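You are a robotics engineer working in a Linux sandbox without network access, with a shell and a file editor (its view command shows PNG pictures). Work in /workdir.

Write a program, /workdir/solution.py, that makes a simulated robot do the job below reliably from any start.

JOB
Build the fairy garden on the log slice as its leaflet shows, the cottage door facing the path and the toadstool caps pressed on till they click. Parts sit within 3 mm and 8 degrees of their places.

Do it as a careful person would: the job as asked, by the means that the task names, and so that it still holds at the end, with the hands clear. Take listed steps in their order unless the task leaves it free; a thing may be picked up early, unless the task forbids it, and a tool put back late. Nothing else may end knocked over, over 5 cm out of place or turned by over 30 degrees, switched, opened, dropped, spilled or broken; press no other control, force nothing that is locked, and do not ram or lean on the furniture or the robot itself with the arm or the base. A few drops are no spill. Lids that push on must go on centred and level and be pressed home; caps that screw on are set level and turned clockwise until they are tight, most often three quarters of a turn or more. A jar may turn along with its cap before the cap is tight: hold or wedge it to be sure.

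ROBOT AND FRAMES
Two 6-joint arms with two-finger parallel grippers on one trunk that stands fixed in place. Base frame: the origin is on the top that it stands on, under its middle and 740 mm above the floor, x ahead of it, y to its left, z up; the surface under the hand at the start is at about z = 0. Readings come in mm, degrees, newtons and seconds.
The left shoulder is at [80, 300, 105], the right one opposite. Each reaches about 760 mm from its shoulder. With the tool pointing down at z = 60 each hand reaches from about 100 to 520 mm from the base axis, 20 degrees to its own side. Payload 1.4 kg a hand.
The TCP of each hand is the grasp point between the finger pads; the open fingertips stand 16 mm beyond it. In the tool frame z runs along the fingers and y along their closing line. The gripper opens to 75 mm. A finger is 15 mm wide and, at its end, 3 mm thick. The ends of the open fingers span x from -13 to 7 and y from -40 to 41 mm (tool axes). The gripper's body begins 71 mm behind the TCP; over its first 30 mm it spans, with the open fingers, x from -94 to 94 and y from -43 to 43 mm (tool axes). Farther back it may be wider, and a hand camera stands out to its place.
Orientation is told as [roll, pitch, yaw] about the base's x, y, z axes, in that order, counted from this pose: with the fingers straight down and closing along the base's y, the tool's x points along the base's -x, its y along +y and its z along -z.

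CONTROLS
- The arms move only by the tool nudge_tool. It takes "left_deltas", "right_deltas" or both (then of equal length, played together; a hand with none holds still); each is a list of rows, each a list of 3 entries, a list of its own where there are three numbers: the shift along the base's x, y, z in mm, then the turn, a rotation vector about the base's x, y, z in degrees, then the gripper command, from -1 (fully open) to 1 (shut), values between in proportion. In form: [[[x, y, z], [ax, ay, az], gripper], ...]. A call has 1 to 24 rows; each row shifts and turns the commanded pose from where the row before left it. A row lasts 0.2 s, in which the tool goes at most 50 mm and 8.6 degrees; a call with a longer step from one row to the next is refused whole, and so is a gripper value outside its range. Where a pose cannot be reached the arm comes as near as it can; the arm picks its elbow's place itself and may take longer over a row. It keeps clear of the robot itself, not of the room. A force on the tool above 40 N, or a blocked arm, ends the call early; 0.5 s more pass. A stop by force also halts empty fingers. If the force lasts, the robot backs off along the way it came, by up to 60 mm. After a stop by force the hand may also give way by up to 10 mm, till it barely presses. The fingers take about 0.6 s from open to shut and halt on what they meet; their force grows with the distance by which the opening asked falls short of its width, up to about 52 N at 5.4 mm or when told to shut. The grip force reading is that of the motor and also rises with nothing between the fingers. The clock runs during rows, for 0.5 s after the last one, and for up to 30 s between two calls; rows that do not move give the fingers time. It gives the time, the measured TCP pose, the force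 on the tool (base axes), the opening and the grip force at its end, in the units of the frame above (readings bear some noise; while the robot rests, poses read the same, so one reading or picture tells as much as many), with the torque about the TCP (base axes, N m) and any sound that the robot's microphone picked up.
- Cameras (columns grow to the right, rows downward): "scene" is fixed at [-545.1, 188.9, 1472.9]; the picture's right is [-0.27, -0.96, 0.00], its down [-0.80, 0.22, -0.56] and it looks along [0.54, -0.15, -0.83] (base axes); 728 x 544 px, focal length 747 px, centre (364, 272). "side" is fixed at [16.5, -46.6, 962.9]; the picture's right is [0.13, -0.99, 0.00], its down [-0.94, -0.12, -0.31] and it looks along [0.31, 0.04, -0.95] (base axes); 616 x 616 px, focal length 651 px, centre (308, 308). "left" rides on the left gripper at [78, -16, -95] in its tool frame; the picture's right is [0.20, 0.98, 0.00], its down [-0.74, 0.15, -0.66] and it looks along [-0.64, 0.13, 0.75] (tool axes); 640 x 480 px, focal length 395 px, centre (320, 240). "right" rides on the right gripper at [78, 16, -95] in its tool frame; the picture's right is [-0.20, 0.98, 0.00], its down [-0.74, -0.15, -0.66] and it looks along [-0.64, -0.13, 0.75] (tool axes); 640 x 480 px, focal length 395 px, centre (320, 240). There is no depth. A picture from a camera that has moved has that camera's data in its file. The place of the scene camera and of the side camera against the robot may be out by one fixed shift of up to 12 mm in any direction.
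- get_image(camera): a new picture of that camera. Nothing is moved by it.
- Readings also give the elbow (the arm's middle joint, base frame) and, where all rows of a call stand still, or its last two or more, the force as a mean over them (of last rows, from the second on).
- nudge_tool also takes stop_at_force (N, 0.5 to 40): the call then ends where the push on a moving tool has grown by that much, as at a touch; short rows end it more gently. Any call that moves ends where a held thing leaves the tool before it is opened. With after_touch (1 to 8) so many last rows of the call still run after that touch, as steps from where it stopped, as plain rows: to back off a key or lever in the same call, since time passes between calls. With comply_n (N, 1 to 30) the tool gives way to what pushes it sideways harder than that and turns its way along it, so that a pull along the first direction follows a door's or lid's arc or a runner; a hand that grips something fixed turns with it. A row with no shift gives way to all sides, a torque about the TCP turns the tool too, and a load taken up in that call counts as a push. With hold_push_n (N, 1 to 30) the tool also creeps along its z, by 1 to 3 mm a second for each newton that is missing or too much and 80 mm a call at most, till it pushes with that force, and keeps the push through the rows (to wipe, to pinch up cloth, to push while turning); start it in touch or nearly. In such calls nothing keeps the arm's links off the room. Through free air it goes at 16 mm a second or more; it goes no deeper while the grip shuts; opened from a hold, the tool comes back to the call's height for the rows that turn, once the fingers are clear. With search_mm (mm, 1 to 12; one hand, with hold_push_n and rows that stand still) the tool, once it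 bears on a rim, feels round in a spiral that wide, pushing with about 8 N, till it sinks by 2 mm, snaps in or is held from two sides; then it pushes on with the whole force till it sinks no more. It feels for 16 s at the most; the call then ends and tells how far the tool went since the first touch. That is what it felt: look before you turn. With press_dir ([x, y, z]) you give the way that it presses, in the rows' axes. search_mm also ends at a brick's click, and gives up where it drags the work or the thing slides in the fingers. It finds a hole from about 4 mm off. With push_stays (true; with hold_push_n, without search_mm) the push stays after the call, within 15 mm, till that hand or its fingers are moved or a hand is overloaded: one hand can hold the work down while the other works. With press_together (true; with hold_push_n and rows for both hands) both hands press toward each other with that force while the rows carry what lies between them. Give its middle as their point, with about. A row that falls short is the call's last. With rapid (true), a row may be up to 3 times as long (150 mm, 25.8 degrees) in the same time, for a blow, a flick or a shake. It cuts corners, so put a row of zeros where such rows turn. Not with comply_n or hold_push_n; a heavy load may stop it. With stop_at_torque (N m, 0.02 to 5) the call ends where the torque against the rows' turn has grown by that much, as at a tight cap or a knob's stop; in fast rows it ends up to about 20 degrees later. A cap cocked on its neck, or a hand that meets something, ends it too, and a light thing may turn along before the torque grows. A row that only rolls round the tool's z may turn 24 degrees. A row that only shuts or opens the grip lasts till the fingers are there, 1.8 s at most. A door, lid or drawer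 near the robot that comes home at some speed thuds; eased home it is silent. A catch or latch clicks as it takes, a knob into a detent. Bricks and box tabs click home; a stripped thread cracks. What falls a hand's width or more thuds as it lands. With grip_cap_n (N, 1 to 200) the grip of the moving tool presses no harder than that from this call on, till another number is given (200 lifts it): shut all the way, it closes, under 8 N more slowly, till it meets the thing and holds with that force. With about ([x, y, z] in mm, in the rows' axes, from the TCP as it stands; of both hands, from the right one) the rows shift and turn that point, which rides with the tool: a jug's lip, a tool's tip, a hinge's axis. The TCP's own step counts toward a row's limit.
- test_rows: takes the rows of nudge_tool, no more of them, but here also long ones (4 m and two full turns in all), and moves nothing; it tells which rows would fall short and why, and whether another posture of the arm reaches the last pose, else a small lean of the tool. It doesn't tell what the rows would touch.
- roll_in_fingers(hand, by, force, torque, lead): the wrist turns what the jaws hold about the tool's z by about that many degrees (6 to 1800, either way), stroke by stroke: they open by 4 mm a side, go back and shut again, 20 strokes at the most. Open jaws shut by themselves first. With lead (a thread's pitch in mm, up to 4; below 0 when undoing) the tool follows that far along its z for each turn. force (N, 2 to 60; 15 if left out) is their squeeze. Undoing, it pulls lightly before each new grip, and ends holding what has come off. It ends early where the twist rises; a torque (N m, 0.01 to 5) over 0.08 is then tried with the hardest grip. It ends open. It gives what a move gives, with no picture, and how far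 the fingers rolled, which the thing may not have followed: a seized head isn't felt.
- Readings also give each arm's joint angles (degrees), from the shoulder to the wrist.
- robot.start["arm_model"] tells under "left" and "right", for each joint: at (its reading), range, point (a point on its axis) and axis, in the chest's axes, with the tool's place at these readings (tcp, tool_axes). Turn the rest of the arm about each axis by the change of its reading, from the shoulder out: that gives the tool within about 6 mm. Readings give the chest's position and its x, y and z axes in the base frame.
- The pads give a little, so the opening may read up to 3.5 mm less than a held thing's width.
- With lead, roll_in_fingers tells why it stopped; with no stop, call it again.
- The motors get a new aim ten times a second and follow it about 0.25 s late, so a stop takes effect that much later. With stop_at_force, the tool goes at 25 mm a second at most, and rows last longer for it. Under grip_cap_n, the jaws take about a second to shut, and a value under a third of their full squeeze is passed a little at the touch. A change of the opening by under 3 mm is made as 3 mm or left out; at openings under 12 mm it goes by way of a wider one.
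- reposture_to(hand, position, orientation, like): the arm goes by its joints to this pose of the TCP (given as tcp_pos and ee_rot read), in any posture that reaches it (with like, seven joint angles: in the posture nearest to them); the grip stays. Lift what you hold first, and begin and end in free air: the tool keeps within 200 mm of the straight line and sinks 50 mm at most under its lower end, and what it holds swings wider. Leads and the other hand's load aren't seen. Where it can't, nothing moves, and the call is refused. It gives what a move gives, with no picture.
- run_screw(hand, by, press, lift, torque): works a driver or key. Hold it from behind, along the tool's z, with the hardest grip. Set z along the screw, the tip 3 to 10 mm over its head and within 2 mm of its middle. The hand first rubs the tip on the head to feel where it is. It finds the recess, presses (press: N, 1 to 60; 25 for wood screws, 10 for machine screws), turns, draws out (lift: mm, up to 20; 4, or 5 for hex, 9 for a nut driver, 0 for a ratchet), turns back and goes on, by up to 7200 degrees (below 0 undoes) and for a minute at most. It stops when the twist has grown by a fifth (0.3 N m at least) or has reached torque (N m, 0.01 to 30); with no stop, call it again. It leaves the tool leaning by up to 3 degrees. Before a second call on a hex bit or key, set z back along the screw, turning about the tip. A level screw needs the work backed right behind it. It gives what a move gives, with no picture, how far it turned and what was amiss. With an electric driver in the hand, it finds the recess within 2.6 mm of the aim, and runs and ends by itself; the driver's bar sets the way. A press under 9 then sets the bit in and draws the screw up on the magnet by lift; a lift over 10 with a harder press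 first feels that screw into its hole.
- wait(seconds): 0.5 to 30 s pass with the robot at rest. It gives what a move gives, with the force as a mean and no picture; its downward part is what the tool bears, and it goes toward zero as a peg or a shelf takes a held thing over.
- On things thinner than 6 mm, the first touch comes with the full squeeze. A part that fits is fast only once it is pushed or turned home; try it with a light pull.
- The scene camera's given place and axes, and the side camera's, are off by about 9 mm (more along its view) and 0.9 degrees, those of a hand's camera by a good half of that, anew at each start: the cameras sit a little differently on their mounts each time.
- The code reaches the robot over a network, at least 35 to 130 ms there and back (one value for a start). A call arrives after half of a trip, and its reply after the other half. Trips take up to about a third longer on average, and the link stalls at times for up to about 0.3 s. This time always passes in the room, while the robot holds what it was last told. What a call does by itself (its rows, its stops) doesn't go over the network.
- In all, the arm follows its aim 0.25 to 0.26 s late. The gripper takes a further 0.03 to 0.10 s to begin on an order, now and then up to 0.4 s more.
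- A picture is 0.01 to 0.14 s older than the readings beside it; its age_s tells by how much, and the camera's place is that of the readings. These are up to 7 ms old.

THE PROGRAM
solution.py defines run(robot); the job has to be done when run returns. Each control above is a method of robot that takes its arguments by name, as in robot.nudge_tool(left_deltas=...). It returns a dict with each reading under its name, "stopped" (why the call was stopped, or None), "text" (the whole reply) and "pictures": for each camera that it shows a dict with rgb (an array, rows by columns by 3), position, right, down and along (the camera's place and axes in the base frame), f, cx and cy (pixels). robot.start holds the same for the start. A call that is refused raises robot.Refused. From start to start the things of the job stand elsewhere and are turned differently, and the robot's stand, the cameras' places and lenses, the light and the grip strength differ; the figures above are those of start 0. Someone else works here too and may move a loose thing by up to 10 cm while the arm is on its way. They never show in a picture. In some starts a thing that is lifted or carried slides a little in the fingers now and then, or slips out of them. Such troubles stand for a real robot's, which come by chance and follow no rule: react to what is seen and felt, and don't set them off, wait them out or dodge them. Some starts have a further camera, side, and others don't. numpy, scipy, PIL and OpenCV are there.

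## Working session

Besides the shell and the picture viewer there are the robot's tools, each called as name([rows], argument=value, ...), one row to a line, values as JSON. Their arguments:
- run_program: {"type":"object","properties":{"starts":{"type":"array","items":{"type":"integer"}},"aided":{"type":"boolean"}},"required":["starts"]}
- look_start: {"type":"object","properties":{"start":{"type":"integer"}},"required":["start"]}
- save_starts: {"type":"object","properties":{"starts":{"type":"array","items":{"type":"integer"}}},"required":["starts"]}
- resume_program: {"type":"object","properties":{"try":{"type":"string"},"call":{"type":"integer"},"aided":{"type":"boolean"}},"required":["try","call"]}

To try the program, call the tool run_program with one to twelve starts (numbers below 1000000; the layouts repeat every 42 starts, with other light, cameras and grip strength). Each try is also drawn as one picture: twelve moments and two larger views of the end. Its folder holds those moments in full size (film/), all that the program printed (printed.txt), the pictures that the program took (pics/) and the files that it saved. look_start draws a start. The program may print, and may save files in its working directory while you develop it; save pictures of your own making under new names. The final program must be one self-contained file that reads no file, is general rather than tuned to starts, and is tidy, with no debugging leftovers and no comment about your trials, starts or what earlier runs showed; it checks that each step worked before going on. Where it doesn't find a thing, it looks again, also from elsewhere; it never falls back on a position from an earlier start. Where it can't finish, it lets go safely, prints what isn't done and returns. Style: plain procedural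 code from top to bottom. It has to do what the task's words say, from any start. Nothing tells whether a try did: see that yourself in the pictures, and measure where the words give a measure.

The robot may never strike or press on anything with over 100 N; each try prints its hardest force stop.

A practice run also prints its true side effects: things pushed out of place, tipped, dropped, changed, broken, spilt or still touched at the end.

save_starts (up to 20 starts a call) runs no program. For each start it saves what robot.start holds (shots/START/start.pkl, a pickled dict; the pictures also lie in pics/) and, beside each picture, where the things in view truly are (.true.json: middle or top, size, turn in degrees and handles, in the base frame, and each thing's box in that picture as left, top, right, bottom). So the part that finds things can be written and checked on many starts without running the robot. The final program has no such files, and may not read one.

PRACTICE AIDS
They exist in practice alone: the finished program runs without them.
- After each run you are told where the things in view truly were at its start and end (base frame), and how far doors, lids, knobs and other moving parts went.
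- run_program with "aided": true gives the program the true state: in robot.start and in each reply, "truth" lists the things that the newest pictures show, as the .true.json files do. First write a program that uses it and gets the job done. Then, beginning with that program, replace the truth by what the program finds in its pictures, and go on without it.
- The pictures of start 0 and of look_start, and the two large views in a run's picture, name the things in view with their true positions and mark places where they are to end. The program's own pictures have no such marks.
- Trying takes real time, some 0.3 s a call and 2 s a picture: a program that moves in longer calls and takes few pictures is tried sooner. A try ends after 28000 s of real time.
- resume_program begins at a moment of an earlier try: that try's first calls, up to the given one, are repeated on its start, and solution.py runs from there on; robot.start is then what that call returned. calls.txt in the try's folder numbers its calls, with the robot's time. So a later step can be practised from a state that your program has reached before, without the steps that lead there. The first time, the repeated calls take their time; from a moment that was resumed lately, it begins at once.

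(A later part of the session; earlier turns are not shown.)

run_program(starts=[420012,420004,420021,700040,840000,840001,840002,840005,840006,840007,840013,840015])

```text
start 420012: the program ran to its end; ended at 1082 s after 834 calls; force stops 0; side effects: none; picture: runs/026_start420012/film.png
truly, at the start (base frame, mm): log slice middle [328.0, -72.0, 23.0], turned 77.0 degrees; fairy cottage middle [13.0, -163.0, 30.0], turned 156.0 degrees; cottage roof middle [220.0, -280.0, 19.0], turned -94.0 degrees; chimney pot middle [372.0, 206.0, 17.0], turned 73.0 degrees; toy lantern middle [242.0, 289.0, 49.0], turned -90.0 degrees; toadstool stem middle [343.0, 104.0, 24.0], turned -28.0 degrees; toadstool stem middle [69.0, 136.0, 24.0], turned 176.0 degrees; toadstool stem middle [124.0, 263.0, 24.0], turned -171.0 degrees; picket fence middle [409.0, -284.0, 31.0], turned -89.0 degrees; picket fence middle [453.0, -283.0, 31.0], turned -89.0 degrees; rose arch middle [497.0, -282.0, 50.0], turned -89.0 degrees; toadstool cap middle [360.0, 161.0, 10.0], turned 83.0 degrees; toadstool cap middle [307.0, 317.0, 10.0], turned 35.0 degrees; toadstool cap middle [441.0, 169.0, 10.0], turned -33.0 degrees; fence holder middle [453.0, -283.0, 10.0], turned -89.0 degrees; peg holder middle [242.0, 205.0, 10.0], turned -90.0 degrees
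truly, at the end (base frame, mm): log slice middle [328.0, -72.0, 23.0], turned 77.0 degrees; fairy cottage middle [277.0, -61.0, 58.0], turned 78.0 degrees; cottage roof middle [277.0, -60.0, 99.0], turned -102.0 degrees; chimney pot middle [277.0, -60.0, 125.0], turned 31.0 degrees; toy lantern middle [346.0, -18.0, 67.0], turned -120.0 degrees; toadstool stem middle [254.0, -127.0, 51.0], turned 22.0 degrees; toadstool stem middle [303.0, -153.0, 51.0], turned -154.0 degrees; toadstool stem middle [294.0, 14.0, 51.0], turned -89.0 degrees; picket fence middle [371.0, -149.0, 49.0], turned 49.0 degrees; picket fence middle [400.0, -20.0, 49.0], turned 105.0 degrees; rose arch middle [413.0, -92.0, 68.0], turned -103.0 degrees; toadstool cap middle [254.0, -127.0, 76.0], turned 42.0 degrees; toadstool cap middle [303.0, -153.0, 76.0], turned 9.0 degrees; toadstool cap middle [294.0, 14.0, 76.0], turned 134.0 degrees; peg holder middle [242.0, 205.0, 10.0], turned -90.0 degrees; fence holder middle [451.0, -283.0, 10.0], turned -89.0 degrees
Setback: the stem slipped out of the fingers
Setback: the left arm would meet the robot itself
Setback: the left arm would meet the robot itself
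Setback: the right arm would meet the robot itself
Setback: the stem isn't where it was
Setback: the right arm would meet the robot itself
Setback: the right arm would meet the robot itself
The garden is built.

start 420004: the program ran to its end; ended at 895 s after 815 calls; force stops 0; side effects: none; picture: runs/026_start420004/film.png
truly, at the start (base frame, mm): log slice middle [351.0, 27.0, 23.0], turned -84.0 degrees; fairy cottage middle [41.0, -123.0, 30.0], turned -57.0 degrees; cottage roof middle [162.0, -113.0, 19.0], turned 79.0 degrees; chimney pot middle [312.0, 220.0, 17.0], turned -80.0 degrees; toy lantern middle [230.0, 392.0, 49.0], turned -91.0 degrees; toadstool stem middle [166.0, 374.0, 8.0], turned -78.0 degrees; toadstool stem middle [241.0, 489.0, 24.0], turned 66.0 degrees; toadstool stem middle [162.0, 188.0, 24.0], turned -94.0 degrees; picket fence middle [405.0, -173.0, 31.0], turned -102.0 degrees; picket fence middle [448.0, -182.0, 31.0], turned -102.0 degrees; rose arch middle [492.0, -192.0, 50.0], turned -102.0 degrees; toadstool cap middle [123.0, -19.0, 10.0], turned 100.0 degrees; toadstool cap middle [345.0, 266.0, 10.0], turned 83.0 degrees; toadstool cap middle [391.0, 212.0, 10.0], turned 103.0 degrees; fence holder middle [448.0, -182.0, 10.0], turned -102.0 degrees; peg holder middle [228.0, 308.0, 10.0], turned -91.0 degrees
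truly, at the end (base frame, mm): log slice middle [351.0, 27.0, 23.0], turned -84.0 degrees; fairy cottage middle [402.0, 32.0, 58.0], turned -84.0 degrees; cottage roof middle [401.0, 31.0, 99.0], turned 96.0 degrees; chimney pot middle [402.0, 32.0, 125.0], turned -74.0 degrees; toy lantern middle [351.0, -30.0, 67.0], turned -177.0 degrees; toadstool stem middle [410.0, -44.0, 51.0], turned 55.0 degrees; toadstool stem middle [404.0, 102.0, 51.0], turned -53.0 degrees; toadstool stem middle [348.0, 111.0, 51.0], turned -79.0 degrees; picket fence middle [286.0, 87.0, 49.0], turned -112.0 degrees; picket fence middle [299.0, -45.0, 49.0], turned -57.0 degrees; rose arch middle [263.0, 18.0, 68.0], turned -84.0 degrees; toadstool cap middle [348.0, 111.0, 76.0], turned 120.0 degrees; toadstool cap middle [404.0, 102.0, 76.0], turned 70.0 degrees; toadstool cap middle [410.0, -44.0, 76.0], turned 77.0 degrees; peg holder middle [228.0, 308.0, 10.0], turned -91.0 degrees; fence holder middle [448.0, -183.0, 10.0], turned -102.0 degrees
The garden is built.

start 420021: the program ran to its end; ended at 833 s after 728 calls; force stops 0; side effects: none; picture: runs/026_start420021/film.png
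truly, at the start (base frame, mm): log slice middle [361.0, 234.0, 23.0], turned 88.0 degrees; fairy cottage middle [173.0, 289.0, 30.0], turned 18.0 degrees; cottage roof middle [83.0, 122.0, 19.0], turned -71.0 degrees; chimney pot middle [300.0, 650.0, 17.0], turned -85.0 degrees; toy lantern middle [239.0, 579.0, 49.0], turned -92.0 degrees; toadstool stem middle [70.0, 616.0, 24.0], turned -64.0 degrees; toadstool stem middle [252.0, 686.0, 24.0], turned -10.0 degrees; toadstool stem middle [390.0, 564.0, 24.0], turned 1.0 degrees; picket fence middle [320.0, 20.0, 31.0], turned -105.0 degrees; picket fence middle [363.0, 9.0, 31.0], turned -105.0 degrees; rose arch middle [405.0, -3.0, 50.0], turned -105.0 degrees; toadstool cap middle [164.0, 381.0, 10.0], turned -172.0 degrees; toadstool cap middle [326.0, 453.0, 10.0], turned 168.0 degrees; toadstool cap middle [406.0, 437.0, 10.0], turned -11.0 degrees; pump barrel middle [303.0, -506.0, 67.0], turned -90.0 degrees; fairy garden leaflet middle [635.0, 213.0, 133.0], turned -90.0 degrees
truly, at the end (base frame, mm): log slice middle [361.0, 234.0, 23.0], turned 88.0 degrees; fairy cottage middle [309.0, 235.0, 58.0], turned 88.0 degrees; cottage roof middle [308.0, 235.0, 99.0], turned -92.0 degrees; chimney pot middle [308.0, 234.0, 125.0], turned -178.0 degrees; toy lantern middle [369.0, 289.0, 67.0], turned -149.0 degrees; toadstool stem middle [299.0, 166.0, 51.0], turned 134.0 degrees; toadstool stem middle [312.0, 312.0, 51.0], turned -74.0 degrees; toadstool stem middle [353.0, 151.0, 51.0], turned -55.0 degrees; picket fence middle [418.0, 167.0, 49.0], turned -119.0 degrees; picket fence middle [422.0, 299.0, 49.0], turned -64.0 degrees; rose arch middle [449.0, 232.0, 68.0], turned -91.0 degrees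; toadstool cap middle [312.0, 312.0, 76.0], turned -129.0 degrees; toadstool cap middle [299.0, 166.0, 76.0], turned 78.0 degrees; toadstool cap middle [353.0, 151.0, 76.0], turned -69.0 degrees; pump barrel middle [303.0, -506.0, 67.0], turned -90.0 degrees; peg holder middle [237.0, 495.0, 10.0], turned -92.0 degrees
The garden is built.

start 700040: the program ran to its end; ended at 731 s after 574 calls; force stops 0; side effects: none; picture: runs/026_start700040/film.png
truly, at the start (base frame, mm): log slice middle [290.0, -58.0, 23.0], turned 89.0 degrees; fairy cottage middle [291.0, -437.0, 30.0], turned -97.0 degrees; cottage roof middle [241.0, -284.0, 19.0], turned -153.0 degrees; chimney pot middle [328.0, 234.0, 17.0], turned 83.0 degrees; toy lantern middle [249.0, 269.0, 49.0], turned -90.0 degrees; toadstool stem middle [125.0, 12.0, 24.0], turned -51.0 degrees; toadstool stem middle [190.0, 184.0, 24.0], turned 9.0 degrees; toadstool stem middle [149.0, 148.0, 24.0], turned -40.0 degrees; picket fence middle [336.0, -300.0, 31.0], turned -71.0 degrees; picket fence middle [377.0, -286.0, 31.0], turned -71.0 degrees; rose arch middle [419.0, -272.0, 50.0], turned -71.0 degrees; toadstool cap middle [447.0, -83.0, 10.0], turned -92.0 degrees; toadstool cap middle [436.0, 223.0, 10.0], turned -13.0 degrees; toadstool cap middle [399.0, 124.0, 10.0], turned 16.0 degrees; fence holder middle [377.0, -286.0, 10.0], turned -71.0 degrees; peg holder middle [249.0, 185.0, 10.0], turned -90.0 degrees
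truly, at the end (base frame, mm): log slice middle [290.0, -58.0, 23.0], turned 89.0 degrees; fairy cottage middle [238.0, -58.0, 58.0], turned 90.0 degrees; cottage roof middle [238.0, -57.0, 99.0], turned -91.0 degrees; chimney pot middle [238.0, -57.0, 125.0], turned 114.0 degrees; toy lantern middle [249.0, 269.0, 49.0], turned -90.0 degrees; toadstool stem middle [229.0, -127.0, 51.0], turned -21.0 degrees; toadstool stem middle [239.0, 18.0, 51.0], turned 131.0 degrees; toadstool stem middle [283.0, -142.0, 51.0], turned -55.0 degrees; picket fence middle [336.0, -300.0, 31.0], turned -71.0 degrees; picket fence middle [377.0, -286.0, 31.0], turned -71.0 degrees; rose arch middle [419.0, -272.0, 50.0], turned -71.0 degrees; toadstool cap middle [447.0, -83.0, 10.0], turned -92.0 degrees; toadstool cap middle [283.0, -142.0, 76.0], turned 18.0 degrees; toadstool cap middle [229.0, -127.0, 76.0], turned 48.0 degrees; fence holder middle [377.0, -286.0, 10.0], turned -71.0 degrees; fairy garden leaflet middle [591.0, -132.0, 133.0], turned -89.0 degrees
Setback: the log slice wasn't found
Setback: the cap can neither be gripped nor pushed where it is
solution.py:428: RuntimeWarning: invalid value encountered in cast
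  columns, rows = np.moveaxis(np.clip(pixels + 0.5, 0, 2 * view["centre"]).astype(int), -1, 0)
^^^^^^^^^^^^^^^^^^^^
  File "solution.py", line 799, in best_views
    worth = np.array([view_worth(view, kind, pose) for view in job["views"]])
                      ~~~~~~~~~~^^^^^^^^^^^^^^^^^^
  File "solution.py", line 795, in view_worth
    return np.mean(bins_at(view, project(view, points)) != HIDDEN) ** 2 * 300 / points[:, 2].mean()
                   ~~~~~~~^^^^^^^^^^^^^^^^^^^^^^^^^^^^^
  File "solution.py", line 429, in bins_at
    return view["bins"][rows, columns]
           ~~~~~~~~~~~~^^^^^^^^^^^^^^^
IndexError: index -9223372036854775808 is out of bounds for axis 0 with size 480

start 840000: the program ran to its end; ended at 949 s after 777 calls; force stops 0; side effects: none; picture: runs/026_start840000/film.png
truly, at the start (base frame, mm): log slice middle [363.0, -84.0, 23.0], turned -56.0 degrees; fairy cottage middle [476.0, -293.0, 30.0], turned 48.0 degrees; cottage roof middle [607.0, -352.0, 19.0], turned -43.0 degrees; chimney pot middle [233.0, 115.0, 17.0], turned 80.0 degrees; toy lantern middle [37.0, 93.0, 49.0], turned -45.0 degrees; toadstool stem middle [-10.0, -94.0, 24.0], turned 31.0 degrees; toadstool stem middle [200.0, 42.0, 24.0], turned -34.0 degrees; toadstool stem middle [165.0, 210.0, 24.0], turned -149.0 degrees; picket fence middle [551.0, -245.0, 31.0], turned -39.0 degrees; picket fence middle [579.0, -211.0, 31.0], turned -39.0 degrees; rose arch middle [606.0, -177.0, 50.0], turned -39.0 degrees; toadstool cap middle [134.0, 118.0, 10.0], turned 97.0 degrees; toadstool cap middle [120.0, -178.0, 10.0], turned -88.0 degrees; toadstool cap middle [267.0, 181.0, 10.0], turned 80.0 degrees; fence holder middle [579.0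, -211.0, 10.0], turned -39.0 degrees; fairy garden leaflet middle [529.0, 151.0, 133.0], turned -49.0 degrees
truly, at the end (base frame, mm): log slice middle [363.0, -84.0, 23.0], turned -56.0 degrees; fairy cottage middle [406.0, -55.0, 58.0], turned -56.0 degrees; cottage roof middle [405.0, -55.0, 99.0], turned -57.0 degrees; chimney pot middle [405.0, -55.0, 125.0], turned 39.0 degrees; toy lantern middle [390.0, -133.0, 67.0], turned -102.0 degrees; toadstool stem middle [449.0, -117.0, 51.0], turned 98.0 degrees; toadstool stem middle [373.0, 7.0, 51.0], turned 7.0 degrees; toadstool stem middle [321.0, -12.0, 51.0], turned 127.0 degrees; picket fence middle [277.0, -63.0, 49.0], turned 96.0 degrees; picket fence middle [352.0, -171.0, 49.0], turned -27.0 degrees; rose arch middle [290.0, -134.0, 68.0], turned -54.0 degrees; toadstool cap middle [321.0, -12.0, 76.0], turned 87.0 degrees; toadstool cap middle [449.0, -117.0, 76.0], turned 166.0 degrees; toadstool cap middle [373.0, 7.0, 76.0], turned 69.0 degrees; fairy garden leaflet middle [529.0, 151.0, 133.0], turned -49.0 degrees; peg holder middle [97.0, 33.0, 10.0], turned -45.0 degrees
Setback: the cap isn't where it was
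The garden is built.

start 840001: the program ran to its end; ended at 822 s after 791 calls; force stops 0; side effects: none; picture: runs/026_start840001/film.png
truly, at the start (base frame, mm): log slice middle [304.0, 60.0, 23.0], turned -140.0 degrees; fairy cottage middle [-7.0, -138.0, 30.0], turned 86.0 degrees; cottage roof middle [29.0, 148.0, 19.0], turned -51.0 degrees; chimney pot middle [488.0, 224.0, 17.0], turned 34.0 degrees; toy lantern middle [476.0, 386.0, 49.0], turned -137.0 degrees; toadstool stem middle [252.0, 230.0, 24.0], turned 59.0 degrees; toadstool stem middle [524.0, 119.0, 24.0], turned 66.0 degrees; toadstool stem middle [524.0, 323.0, 24.0], turned -64.0 degrees; picket fence middle [143.0, -80.0, 31.0], turned -147.0 degrees; picket fence middle [167.0, -117.0, 31.0], turned -147.0 degrees; rose arch middle [192.0, -154.0, 50.0], turned -147.0 degrees; toadstool cap middle [557.0, 177.0, 10.0], turned 31.0 degrees; toadstool cap middle [260.0, 402.0, 10.0], turned 178.0 degrees; toadstool cap middle [389.0, 482.0, 10.0], turned 88.0 degrees; fairy garden leaflet middle [472.0, -215.0, 133.0], turned -136.0 degrees; fence holder middle [167.0, -117.0, 10.0], turned -147.0 degrees
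truly, at the end (base frame, mm): log slice middle [304.0, 60.0, 23.0], turned -140.0 degrees; fairy cottage middle [337.0, 19.0, 58.0], turned -141.0 degrees; cottage roof middle [336.0, 19.0, 99.0], turned 39.0 degrees; chimney pot middle [336.0, 20.0, 125.0], turned -6.0 degrees; toy lantern middle [257.0, 29.0, 67.0], turned 168.0 degrees; toadstool stem middle [372.0, 109.0, 51.0], turned 23.0 degrees; toadstool stem middle [279.0, -29.0, 51.0], turned 68.0 degrees; toadstool stem middle [396.0, 58.0, 51.0], turned -166.0 degrees; picket fence middle [317.0, 147.0, 49.0], turned -168.0 degrees; picket fence middle [215.0, 63.0, 49.0], turned -112.0 degrees; rose arch middle [248.0, 127.0, 68.0], turned -141.0 degrees; toadstool cap middle [279.0, -29.0, 76.0], turned 13.0 degrees; toadstool cap middle [372.0, 109.0, 76.0], turned 112.0 degrees; toadstool cap middle [396.0, 58.0, 76.0], turned 54.0 degrees; peg holder middle [415.0, 329.0, 10.0], turned -137.0 degrees; fairy garden leaflet middle [472.0, -215.0, 133.0], turned -136.0 degrees
The garden is built.

start 840002: the program ran to its end; ended at 4475 s after 2972 calls; force stops 1, the hardest at 40 N; side effects: fairy stem on the floor; picture: runs/026_start840002/film.png
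truly, at the start (base frame, mm): log slice middle [365.0, -254.0, 23.0], turned -87.0 degrees; fairy cottage middle [144.0, -455.0, 30.0], turned -132.0 degrees; cottage roof middle [547.0, -495.0, 19.0], turned -120.0 degrees; chimney pot middle [178.0, -246.0, 17.0], turned 164.0 degrees; toy lantern middle [95.0, 45.0, 49.0], turned -59.0 degrees; toadstool stem middle [346.0, -90.0, 24.0], turned 14.0 degrees; toadstool stem middle [271.0, 7.0, 24.0], turned 66.0 degrees; toadstool stem middle [310.0, -436.0, 24.0], turned -156.0 degrees; picket fence middle [300.0, -541.0, 31.0], turned -95.0 degrees; picket fence middle [343.0, -545.0, 31.0], turned -95.0 degrees; rose arch middle [387.0, -549.0, 50.0], turned -95.0 degrees; toadstool cap middle [177.0, 144.0, 10.0], turned 58.0 degrees; toadstool cap middle [457.0, -17.0, 10.0], turned -114.0 degrees; toadstool cap middle [319.0, 83.0, 10.0], turned 88.0 degrees; handle bar middle [382.0, 390.0, 32.0], turned -84.0 degrees; fence holder middle [343.0, -545.0, 10.0], turned -95.0 degrees
truly, at the end (base frame, mm): log slice middle [365.0, -254.0, 23.0], turned -88.0 degrees; fairy cottage middle [417.0, -252.0, 58.0], turned -87.0 degrees; cottage roof middle [417.0, -253.0, 99.0], turned -87.0 degrees; chimney pot middle [416.0, -253.0, 125.0], turned -178.0 degrees; toy lantern middle [95.0, 45.0, 49.0], turned -59.0 degrees; toadstool stem middle [368.0, -170.0, 51.0], turned 4.0 degrees; toadstool stem middle [642.0, -215.0, -732.0], turned -72.0 degrees; toadstool stem middle [422.0, -182.0, 51.0], turned 99.0 degrees; picket fence middle [300.0, -541.0, 31.0], turned -95.0 degrees; picket fence middle [343.0, -545.0, 31.0], turned -95.0 degrees; rose arch middle [387.0, -549.0, 50.0], turned -95.0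 degrees; toadstool cap middle [368.0, -170.0, 76.0], turned -18.0 degrees; toadstool cap middle [-16.0, -624.0, 10.0], turned -68.0 degrees; toadstool cap middle [422.0, -182.0, 76.0], turned 20.0 degrees; handle bar middle [382.0, 390.0, 32.0], turned -84.0 degrees; fence holder middle [343.0, -545.0, 10.0], turned -95.0 degrees
Setback: the cap slipped out of the fingers
Setback: a move of the right hand ended early: stopped in row 1 (right hand): the force on the tool passed its limit at 40 N (the readings are from after the stop); the commanded pose is now the measured one
Setback: the cap isn't where it was
Setback: the fingers didn't shut on the stem as they should
Setback: a stem wasn't found
Setback: a stem wasn't found
Setback: a stem wasn't found
Setback: a stem wasn't found
Setback: a stem wasn't found
Setback: a stem wasn't found
Setback: a stem wasn't found
Setback: a stem wasn't found
Setback: a stem wasn't found
Setback: a stem wasn't found
Setback: a stem wasn't found
Setback: a stem wasn't found
Setback: a stem wasn't found
Setback: a stem wasn't found
Setback: a stem wasn't found
Setback: a stem wasn't found
Not done: stem, cap, lantern, fence, fence, arch

start 840005: the program ran to its end; ended at 787 s after 702 calls; force stops 0; side effects: none; picture: runs/026_start840005/film.png
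truly, at the start (base frame, mm): log slice middle [292.0, 32.0, 23.0], turned -94.0 degrees; fairy cottage middle [458.0, -337.0, 30.0], turned -35.0 degrees; cottage roof middle [219.0, -319.0, 19.0], turned 66.0 degrees; chimney pot middle [305.0, 271.0, 17.0], turned -112.0 degrees; toy lantern middle [246.0, 373.0, 49.0], turned -91.0 degrees; toadstool stem middle [175.0, 202.0, 24.0], turned 175.0 degrees; toadstool stem middle [402.0, 279.0, 24.0], turned -13.0 degrees; toadstool stem middle [393.0, 196.0, 24.0], turned -40.0 degrees; picket fence middle [312.0, -178.0, 31.0], turned -103.0 degrees; picket fence middle [355.0, -187.0, 31.0], turned -103.0 degrees; rose arch middle [398.0, -197.0, 50.0], turned -103.0 degrees; toadstool cap middle [483.0, 379.0, 10.0], turned 20.0 degrees; toadstool cap middle [138.0, 441.0, 10.0], turned -165.0 degrees; toadstool cap middle [260.0, 512.0, 10.0], turned -87.0 degrees; fence holder middle [355.0, -187.0, 10.0], turned -103.0 degrees; peg holder middle [244.0, 289.0, 10.0], turned -91.0 degrees
truly, at the end (base frame, mm): log slice middle [292.0, 32.0, 23.0], turned -94.0 degrees; fairy cottage middle [344.0, 28.0, 58.0], turned -94.0 degrees; cottage roof middle [343.0, 28.0, 99.0], turned 86.0 degrees; chimney pot middle [344.0, 28.0, 125.0], turned -128.0 degrees; toy lantern middle [283.0, -24.0, 67.0], turned 161.0 degrees; toadstool stem middle [338.0, -48.0, 51.0], turned 109.0 degrees; toadstool stem middle [305.0, 115.0, 51.0], turned -61.0 degrees; toadstool stem middle [357.0, 97.0, 51.0], turned -107.0 degrees; picket fence middle [238.0, 102.0, 49.0], turned -122.0 degrees; picket fence middle [228.0, -30.0, 49.0], turned -66.0 degrees; rose arch middle [205.0, 39.0, 68.0], turned -94.0 degrees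; toadstool cap middle [305.0, 115.0, 76.0], turned -20.0 degrees; toadstool cap middle [338.0, -48.0, 76.0], turned 135.0 degrees; toadstool cap middle [357.0, 97.0, 76.0], turned -152.0 degrees; peg holder middle [244.0, 289.0, 10.0], turned -91.0 degrees; fence holder middle [354.0, -188.0, 10.0], turned -102.0 degrees
The garden is built.

start 840006: the program ran to its end; ended at 838 s after 753 calls; force stops 0; side effects: none; picture: runs/026_start840006/film.png
truly, at the start (base frame, mm): log slice middle [332.0, 40.0, 23.0], turned -90.0 degrees; fairy cottage middle [148.0, -33.0, 30.0], turned 111.0 degrees; cottage roof middle [147.0, -140.0, 19.0], turned -141.0 degrees; chimney pot middle [405.0, 189.0, 17.0], turned 147.0 degrees; toy lantern middle [201.0, 399.0, 49.0], turned -99.0 degrees; toadstool stem middle [460.0, 222.0, 24.0], turned 151.0 degrees; toadstool stem middle [461.0, 377.0, 24.0], turned 143.0 degrees; toadstool stem middle [395.0, 372.0, 24.0], turned 49.0 degrees; picket fence middle [314.0, -177.0, 31.0], turned -71.0 degrees; picket fence middle [356.0, -163.0, 31.0], turned -71.0 degrees; rose arch middle [398.0, -149.0, 50.0], turned -71.0 degrees; toadstool cap middle [289.0, 246.0, 10.0], turned -138.0 degrees; toadstool cap middle [418.0, 281.0, 10.0], turned -66.0 degrees; toadstool cap middle [156.0, 172.0, 10.0], turned -96.0 degrees; fence holder middle [356.0, -163.0, 10.0], turned -71.0 degrees; peg holder middle [188.0, 316.0, 10.0], turned -99.0 degrees
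truly, at the end (base frame, mm): log slice middle [332.0, 40.0, 23.0], turned -90.0 degrees; fairy cottage middle [384.0, 39.0, 58.0], turned -90.0 degrees; cottage roof middle [383.0, 40.0, 99.0], turned -90.0 degrees; chimney pot middle [383.0, 40.0, 125.0], turned 118.0 degrees; toy lantern middle [326.0, -16.0, 67.0], turned -123.0 degrees; toadstool stem middle [384.0, -36.0, 51.0], turned 168.0 degrees; toadstool stem middle [338.0, 124.0, 51.0], turned 143.0 degrees; toadstool stem middle [392.0, 110.0, 51.0], turned -59.0 degrees; picket fence middle [273.0, 106.0, 49.0], turned -118.0 degrees; picket fence middle [273.0, -26.0, 49.0], turned -62.0 degrees; rose arch middle [244.0, 40.0, 68.0], turned -90.0 degrees; toadstool cap middle [392.0, 110.0, 76.0], turned 52.0 degrees; toadstool cap middle [384.0, -36.0, 76.0], turned -52.0 degrees; toadstool cap middle [338.0, 124.0, 76.0], turned -76.0 degrees; peg holder middle [188.0, 316.0, 10.0], turned -99.0 degrees; fence holder middle [356.0, -164.0, 10.0], turned -72.0 degrees
Setback: the cap isn't where it was
The garden is built.

start 840007: the program ran to its end; ended at 965 s after 817 calls; force stops 0; side effects: none; picture: runs/026_start840007/film.png
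truly, at the start (base frame, mm): log slice middle [366.0, -70.0, 23.0], turned -94.0 degrees; fairy cottage middle [188.0, -284.0, 30.0], turned -79.0 degrees; cottage roof middle [226.0, -388.0, 19.0], turned 151.0 degrees; chimney pot middle [299.0, 133.0, 17.0], turned 100.0 degrees; toy lantern middle [243.0, 326.0, 49.0], turned -94.0 degrees; toadstool stem middle [428.0, 205.0, 24.0], turned 65.0 degrees; toadstool stem middle [411.0, 247.0, 24.0], turned -123.0 degrees; toadstool stem middle [382.0, 160.0, 24.0], turned -117.0 degrees; picket fence middle [401.0, -312.0, 31.0], turned -79.0 degrees; picket fence middle [444.0, -303.0, 31.0], turned -79.0 degrees; rose arch middle [487.0, -294.0, 50.0], turned -79.0 degrees; toadstool cap middle [167.0, -87.0, 10.0], turned -122.0 degrees; toadstool cap middle [149.0, 16.0, 10.0], turned -168.0 degrees; toadstool cap middle [285.0, 416.0, 10.0], turned -106.0 degrees; fence holder middle [444.0, -303.0, 10.0], turned -79.0 degrees; peg holder middle [237.0, 242.0, 10.0], turned -94.0 degrees
truly, at the end (base frame, mm): log slice middle [366.0, -70.0, 23.0], turned -94.0 degrees; fairy cottage middle [417.0, -74.0, 58.0], turned -94.0 degrees; cottage roof middle [417.0, -74.0, 99.0], turned 86.0 degrees; chimney pot middle [416.0, -74.0, 125.0], turned 68.0 degrees; toy lantern middle [357.0, -126.0, 67.0], turned -123.0 degrees; toadstool stem middle [378.0, 13.0, 51.0], turned 78.0 degrees; toadstool stem middle [431.0, -5.0, 51.0], turned -143.0 degrees; toadstool stem middle [412.0, -149.0, 51.0], turned -122.0 degrees; picket fence middle [312.0, 0.0, 49.0], turned 58.0 degrees; picket fence middle [302.0, -132.0, 49.0], turned -66.0 degrees; rose arch middle [278.0, -64.0, 68.0], turned -94.0 degrees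; toadstool cap middle [378.0, 13.0, 76.0], turned -100.0 degrees; toadstool cap middle [431.0, -5.0, 76.0], turned -98.0 degrees; toadstool cap middle [412.0, -149.0, 76.0], turned -90.0 degrees; peg holder middle [237.0, 242.0, 10.0], turned -94.0 degrees; thumb nut middle [292.0, 570.0, 7.0], turned -90.0 degrees
Setback: the stem isn't where it was
The garden is built.

start 840013: the program ran to its end; ended at 986 s after 805 calls; force stops 0; side effects: none; picture: runs/026_start840013/film.png
truly, at the start (base frame, mm): log slice middle [341.0, -145.0, 23.0], turned -88.0 degrees; fairy cottage middle [316.0, -587.0, 30.0], turned -103.0 degrees; cottage roof middle [286.0, -339.0, 19.0], turned 19.0 degrees; chimney pot middle [132.0, 252.0, 17.0], turned 115.0 degrees; toy lantern middle [229.0, 221.0, 49.0], turned -90.0 degrees; toadstool stem middle [294.0, 12.0, 24.0], turned -149.0 degrees; toadstool stem middle [159.0, -224.0, 24.0], turned 53.0 degrees; toadstool stem middle [447.0, 50.0, 24.0], turned -141.0 degrees; picket fence middle [437.0, -429.0, 31.0], turned -53.0 degrees; picket fence middle [473.0, -403.0, 31.0], turned -53.0 degrees; rose arch middle [508.0, -377.0, 50.0], turned -53.0 degrees; toadstool cap middle [295.0, 126.0, 10.0], turned 110.0 degrees; toadstool cap middle [323.0, 210.0, 10.0], turned -26.0 degrees; toadstool cap middle [345.0, 324.0, 10.0], turned -28.0 degrees; fence holder middle [473.0, -403.0, 10.0], turned -53.0 degrees; handle bar middle [382.0, 490.0, 32.0], turned -84.0 degrees
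truly, at the end (base frame, mm): log slice middle [341.0, -145.0, 23.0], turned -88.0 degrees; fairy cottage middle [393.0, -142.0, 58.0], turned -87.0 degrees; cottage roof middle [392.0, -142.0, 99.0], turned 93.0 degrees; chimney pot middle [392.0, -142.0, 125.0], turned -31.0 degrees; toy lantern middle [338.0, -201.0, 67.0], turned 167.0 degrees; toadstool stem middle [399.0, -72.0, 51.0], turned -166.0 degrees; toadstool stem middle [344.0, -61.0, 51.0], turned 68.0 degrees; toadstool stem middle [396.0, -219.0, 51.0], turned -65.0 degrees; picket fence middle [280.0, -81.0, 49.0], turned 64.0 degrees; picket fence middle [285.0, -213.0, 49.0], turned -60.0 degrees; rose arch middle [254.0, -148.0, 68.0], turned 93.0 degrees; toadstool cap middle [399.0, -72.0, 76.0], turned 112.0 degrees; toadstool cap middle [344.0, -61.0, 76.0], turned 8.0 degrees; toadstool cap middle [396.0, -219.0, 76.0], turned -90.0 degrees; thumb nut middle [292.0, 470.0, 7.0], turned -90.0 degrees; handle bar middle [382.0, 490.0, 32.0], turned -84.0 degrees
Setback: the cottage slipped out of the fingers
Setback: the left arm would meet the robot itself
The garden is built.

start 840015: the program ran to its end; ended at 951 s after 834 calls; force stops 0; side effects: none; picture: runs/026_start840015/film.png
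truly, at the start (base frame, mm): log slice middle [332.0, -110.0, 23.0], turned -90.0 degrees; fairy cottage middle [157.0, -273.0, 30.0], turned 34.0 degrees; cottage roof middle [301.0, -445.0, 19.0], turned -50.0 degrees; chimney pot middle [297.0, 244.0, 17.0], turned -118.0 degrees; toy lantern middle [169.0, 238.0, 49.0], turned -87.0 degrees; toadstool stem middle [237.0, 143.0, 24.0], turned -22.0 degrees; toadstool stem middle [247.0, 258.0, 24.0], turned 52.0 degrees; toadstool stem middle [244.0, 52.0, 24.0], turned 62.0 degrees; picket fence middle [430.0, -301.0, 31.0], turned -95.0 degrees; picket fence middle [474.0, -305.0, 31.0], turned -95.0 degrees; rose arch middle [518.0, -308.0, 50.0], turned -95.0 degrees; toadstool cap middle [321.0, 107.0, 10.0], turned 153.0 degrees; toadstool cap middle [381.0, 107.0, 10.0], turned -143.0 degrees; toadstool cap middle [303.0, 313.0, 10.0], turned 53.0 degrees; fence holder middle [474.0, -305.0, 10.0], turned -95.0 degrees; handle bar middle [382.0, 540.0, 32.0], turned -84.0 degrees
truly, at the end (base frame, mm): log slice middle [332.0, -110.0, 23.0], turned -90.0 degrees; fairy cottage middle [385.0, -110.0, 58.0], turned -90.0 degrees; cottage roof middle [385.0, -110.0, 99.0], turned 90.0 degrees; chimney pot middle [385.0, -111.0, 125.0], turned -92.0 degrees; toy lantern middle [326.0, -166.0, 67.0], turned -108.0 degrees; toadstool stem middle [338.0, -26.0, 51.0], turned -79.0 degrees; toadstool stem middle [384.0, -186.0, 51.0], turned 58.0 degrees; toadstool stem middle [392.0, -40.0, 51.0], turned 54.0 degrees; picket fence middle [273.0, -44.0, 49.0], turned -118.0 degrees; picket fence middle [273.0, -176.0, 49.0], turned -62.0 degrees; rose arch middle [244.0, -110.0, 68.0], turned -90.0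 degrees; toadstool cap middle [392.0, -40.0, 76.0], turned 150.0 degrees; toadstool cap middle [384.0, -186.0, 76.0], turned -139.0 degrees; toadstool cap middle [338.0, -26.0, 76.0], turned -65.0 degrees; thumb nut middle [292.0, 520.0, 7.0], turned -90.0 degrees; peg holder middle [174.0, 154.0, 10.0], turned -87.0 degrees
Setback: a move of the right hand ended early: out of reach
The garden is built.
```

```bash
cd /workdir; ls; cat runs/026_start700040/say.txt | tail -120
```

```text
__pycache__
a.log
b.log
base.py
build.sh
cal1.pkl
cal1.py
cal2.pkl
cal2.py
cal3.pkl
cal3.py
cal4.py
cal5.pkl
cal5.py
cf.py
col1.py
colfit.py
data.py
dbg.py
dl.py
e1.py
e2.py
e3.py
e4.py
e5.py
e6.py
ed.py
final.py
final.sh
fing1.py
fing2.pkl
fing2.py
fitfk.py
fitshape.py
fv.py
grid.py
grips.py
hand.py
jumps.py
lag.py
lag2.py
mock.py
mock2.py
mont.py
off.py
off2.py
old
pics
ps.log
rect.py
redo.py
rp.py
runs
shots
show.py
shp.py
slips.py
solution.py
src
src_ctx3
src_ctx4
src_ctx5
src_ctx6
src_ctx7
src_ctx8
src_ctx9
st.py
start0
stiff.py
survey.py
survey.txt
sv.py
sweep.py
t.py
t1.py
t10.py
t11.py
t12.py
t13.py
t14.py
t15.py
t16.py
t17.py
t18.py
t19.py
t2.py
t20.py
t21.py
t22.py
t3.py
t4.py
t5.py
t6.py
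t7.py
t8.py
t9.py
tr.py
v
414 542s seated stem [0.08, -0.88, 0.52] -0.63 0.53
419 548s observe stem 0.61 0.66 0.97 177 [-0.06, -0.15, 1.66, -0.14, -0.83, 1.33]
419 548s ====== stem (76, 52, 27, 0)
419 548s plan [185.58, 187.07, 23.5] left 0.42 16 6.0 [0.0, 0.0, 0.0] True
421 549s travel right [[-20.0, -35.0, 95.0, 80.0, 90.0, 0.0]]
423 554s travel left [[55.0, -21.0, 130.0, 59.0, 86.0, -43.0]]
427 562s observe stem 0.68 0.79 1.0 200 [0.05, -0.35, -1.66, 0.68, 1.81, 0.97]
431 565s observe stem 0.67 0.75 1.0 230 [0.2, -0.36, -1.96, 0.4, 1.13, 0.3]
434 568s gripped stem 16 14.8 [0.04, -0.05, 0.0, -1.08, -0.74, -0.03]
438 571s follow [0.25, 0.33, 0.71, 0.37, 0.69]
438 571s load stem 0.71 190 [0.66, 0.29, -0.13, 0.12, 1.56, -0.23] 14.8
438 571s ====== stem (76, 52, 27, 0)
439 571s travel left [[57.0, 13.0, 92.0, 68.0, 96.0, 81.0]]
443 580s follow [0.58, 0.6, 0.59, 0.6, 0.58]
443 580s load stem 0.58 190 [0.0, -0.0, 0.0, -0.0, -0.0, 0.0] 14.8
443 580s observe slice 0.72 0.93 0.22 121 [-0.29, 0.36, 0.46, -3.28, -0.21, -1.04]
443 580s line up [3.93, 0.04, 29.27] 9.64
447 583s follow [0.64, 0.67, 0.67, 0.67, 0.68]
447 583s load stem 0.64 190 [-0.0, -0.0, 0.0, -0.0, -0.0, -0.0] 14.8
447 583s observe slice 0.63 0.84 0.23 88 [-0.37, 0.33, 0.53, -2.62, 0.11, -1.08]
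447 583s line up [-0.47, -0.06, 0.59] 0.51
449 585s lowered [0.58, 0.05, 1.99] [0.2, 0.3, 0.3]
450 586s press 6.0 [0.4, -1.7, 6.8]
451 587s pressed [-0.34, 0.06, 1.17] [0.2, 0.8, 0.1]
453 588s follow [0.55, 0.64, 0.62, 0.64, 0.65]
453 588s load stem 0.64 164 [-0.01, -0.11, 0.01, -0.3, -0.13, 0.32] 14.8
453 588s observe slice 0.48 0.66 0.22 39 [-0.15, 0.07, 0.24, -1.43, 0.68, -1.58]
453 588s seated stem [-1.08, -0.82, 1.35] -1.36 1.37
458 593s observe stem 0.64 0.69 0.98 190 [-0.3, 0.01, -0.4, -2.51, -1.05, 0.27]
458 593s ====== cap (-70, 60, 66, 0)
458 593s plan [396.07, 124.48, 9.5] left 0.64 32 15.0 [0.0, 0.0, 0.0] True
461 596s travel left [[36.0, 12.0, 90.0, 51.0, 75.0, -58.0], [29.0, 19.0, 94.0, 52.0, 77.0, -64.0]]
466 606s observe cap 0.76 0.92 1.0 149 [0.09, -0.02, -2.51, -1.83, 3.03, 0.19]
470 609s observe cap 0.72 0.87 1.0 155 [0.02, -0.3, -1.55, -1.25, 1.06, -1.13]
473 612s gripped cap 32 31.7 [-0.1, -0.04, -0.32, -0.92, 1.38, 0.66]
477 616s follow [0.25, 0.39, 0.82, 0.55, 0.81]
477 616s load cap 0.82 140 [-0.31, 1.15, -0.01, -2.5, 1.26, -0.14] 31.7
477 616s ====== cap (-70, 60, 66, 0)
479 616s travel left [[73.0, 19.0, 67.0, 50.0, 83.0, -12.0], [71.0, 38.0, 51.0, 68.0, 92.0, 5.0]]
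483 624s follow [0.67, 0.75, 0.74, 0.72, 0.75]
483 624s load cap 0.75 140 [-0.03, -0.55, -0.0, 0.3, 0.02, -0.42] 31.7
483 624s observe slice 0.71 0.94 0.17 26 [-0.1, 0.2, 0.23, 0.36, 0.84, -1.07]
483 624s line up [-5.68, -0.79, 33.77] 11.79
487 627s follow [0.71, 0.8, 0.8, 0.82, 0.8]
487 627s load cap 0.8 140 [-0.04, -1.57, 0.01, 0.35, -0.0, -0.32] 31.7
487 627s observe slice 0.68 0.93 0.14 17 [0.05, 0.06, 0.08, 0.34, 0.77, -0.42]
487 627s line up [0.19, 1.84, -2.5] 2.09
491 629s follow [0.78, 0.8, 0.81, 0.83, 0.8]
491 629s load cap 0.78 140 [0.0, -0.0, 0.0, -0.0, -0.0, -0.0] 31.7
491 629s observe slice 0.69 0.93 0.14 16 [0.08, 0.07, 0.02, -0.09, 0.48, -0.72]
491 629s line up [1.67, -1.75, 2.25] 2.56
495 632s follow [0.8, 0.81, 0.81, 0.84, 0.8]
495 632s load cap 0.8 140 [-0.0, -0.0, 0.0, -0.0, -0.0, -0.0] 31.7
495 632s observe slice 0.7 0.93 0.14 16 [0.06, 0.05, -0.02, -0.2, -0.05, -0.44]
495 632s line up [0.64, 0.73, -1.28] 1.08
499 634s follow [0.8, 0.8, 0.8, 0.83, 0.8]
499 634s load cap 0.8 140 [-0.0, -0.0, 0.0, -0.0, -0.0, -0.0] 31.7
499 634s observe slice 0.71 0.96 0.14 15 [0.06, 0.05, -0.03, -0.16, -0.2, -0.35]
499 634s line up [0.45, 0.98, -1.32] 1.18
501 636s lowered [-0.99, -0.71, 2.86] [1.0, -3.1, 0.7]
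502 637s press 6.0 [-0.8, 3.2, 4.7]
503 638s pressed [0.78, 0.26, 2.71] [0.6, 0.3, 0.0]
504 639s press 6.0 [-0.1, -2.0, 5.8]
505 641s press 12.0 [1.2, -3.3, 13.9]
506 642s heard : snap
506 642s press 18.0 [0.3, -0.8, 17.7]
512 649s observe cap 0.54 0.86 1.0 140 [-0.11, 0.22, -2.05, -0.44, -0.55, 0.58]
512 649s ====== cap (-84, 6, 66, 0)
512 649s plan [434.17, 223.52, 9.5] left 0.93 32 21.0 [0.0, 0.0, 0.0] True
515 652s travel left [[66.0, 25.0, 63.0, 60.0, 86.0, -7.0], [10.0, 17.0, 98.0, 50.0, 70.0, -71.0]]
519 659s observe cap 0.76 0.89 1.0 150 [0.07, -0.0, -1.56, -2.31, 2.78, 0.07]
523 662s observe cap 0.65 0.84 1.0 153 [0.33, 0.1, -0.11, -1.52, -0.15, -1.57]
526 665s gripped cap 32 31.0 [0.17, 0.24, -0.31, -0.64, -0.38, 1.62]
530 668s follow [0.31, 0.66, 0.76, 0.74, 0.74]
530 668s load cap 0.76 136 [-0.21, -0.3, -0.07, -0.78, 1.35, -0.05] 31.0
530 668s ====== cap (-84, 6, 66, 0)
532 668s travel left [[46.0, 18.0, 72.0, 66.0, 94.0, -20.0], [67.0, 44.0, 41.0, 69.0, 97.0, 15.0]]
537 677s follow [0.7, 0.75, 0.75, 0.75, 0.74]
537 677s load cap 0.7 138 [-0.0, -0.0, -0.0, -0.0, 0.0, -0.0] 31.0
537 677s observe slice 0.56 0.73 0.23 115 [-0.19, 0.45, 0.13, -1.49, -1.4, -0.85]
537 677s line up [1.59, 2.1, 32.03] 10.03
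541 680s follow [0.77, 0.77, 0.76, 0.76, 0.76]
541 680s load cap 0.77 138 [-0.0, -0.0, -0.0, -0.0, 0.0, -0.0] 31.0
541 680s observe slice 0.71 0.96 0.14 62 [-0.25, 0.37, 0.17, -0.97, -1.12, -0.83]
541 680s line up [-0.27, -0.24, -1.57] 0.64
543 681s lowered [0.11, -1.11, 2.56] [0.8, 0.5, 1.5]
544 683s press 6.0 [-0.3, -2.3, 7.7]
545 684s pressed [1.54, 0.38, 2.15] [-1.4, 3.9, -1.3]
546 685s press 6.0 [0.0, -1.1, 6.4]
547 687s press 12.0 [0.8, 0.2, 12.4]
548 688s heard : snap
548 688s press 18.0 [0.2, -1.0, 17.9]
554 695s observe cap 0.56 0.83 1.0 144 [-0.22, 0.13, -1.32, -1.2, -1.33, 0.63]
554 695s ====== cap (76, 52, 66, 0)
554 695s SETBACK the cap can neither be gripped nor pushed where it is
574 730s Traceback (most recent call last):
  File "solution.py", line 1916, in run
    plain_run(logged)
    ~~~~~~~~~^^^^^^^^
  File "solution.py", line 1875, in run
    take_stock(job, job["focus"])
    ~~~~~~~~~~^^^^^^^^^^^^^^^^^^^
  File "solution.py", line 1734, in take_stock
    if not bears_a_part(job, thing) and is_gone(job, thing):
                                        ~~~~~~~^^^^^^^^^^^^
  File "solution.py", line 1713, in is_gone
    fits = [sight(job, view, thing) for view in best_views(job, thing["kind"], thing["pose"], 4)]
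                                                ~~~~~~~~~~^^^^^^^^^^^^^^^^^^^^^^^^^^^^^^^^^^^^^^
  File "solution.py", line 799, in best_views
    worth = np.array([view_worth(view, kind, pose) for view in job["views"]])
                      ~~~~~~~~~~^^^^^^^^^^^^^^^^^^
  File "solution.py", line 795, in view_worth
    return np.mean(bins_at(view, project(view, points)) != HIDDEN) ** 2 * 300 / points[:, 2].mean()
                   ~~~~~~~^^^^^^^^^^^^^^^^^^^^^^^^^^^^^
  File "solution.py", line 429, in bins_at
    return view["bins"][rows, columns]
           ~~~~~~~~~~~~^^^^^^^^^^^^^^^
IndexError: index -9223372036854775808 is out of bounds for axis 0 with size 480

574 730s cpu 82.16
```

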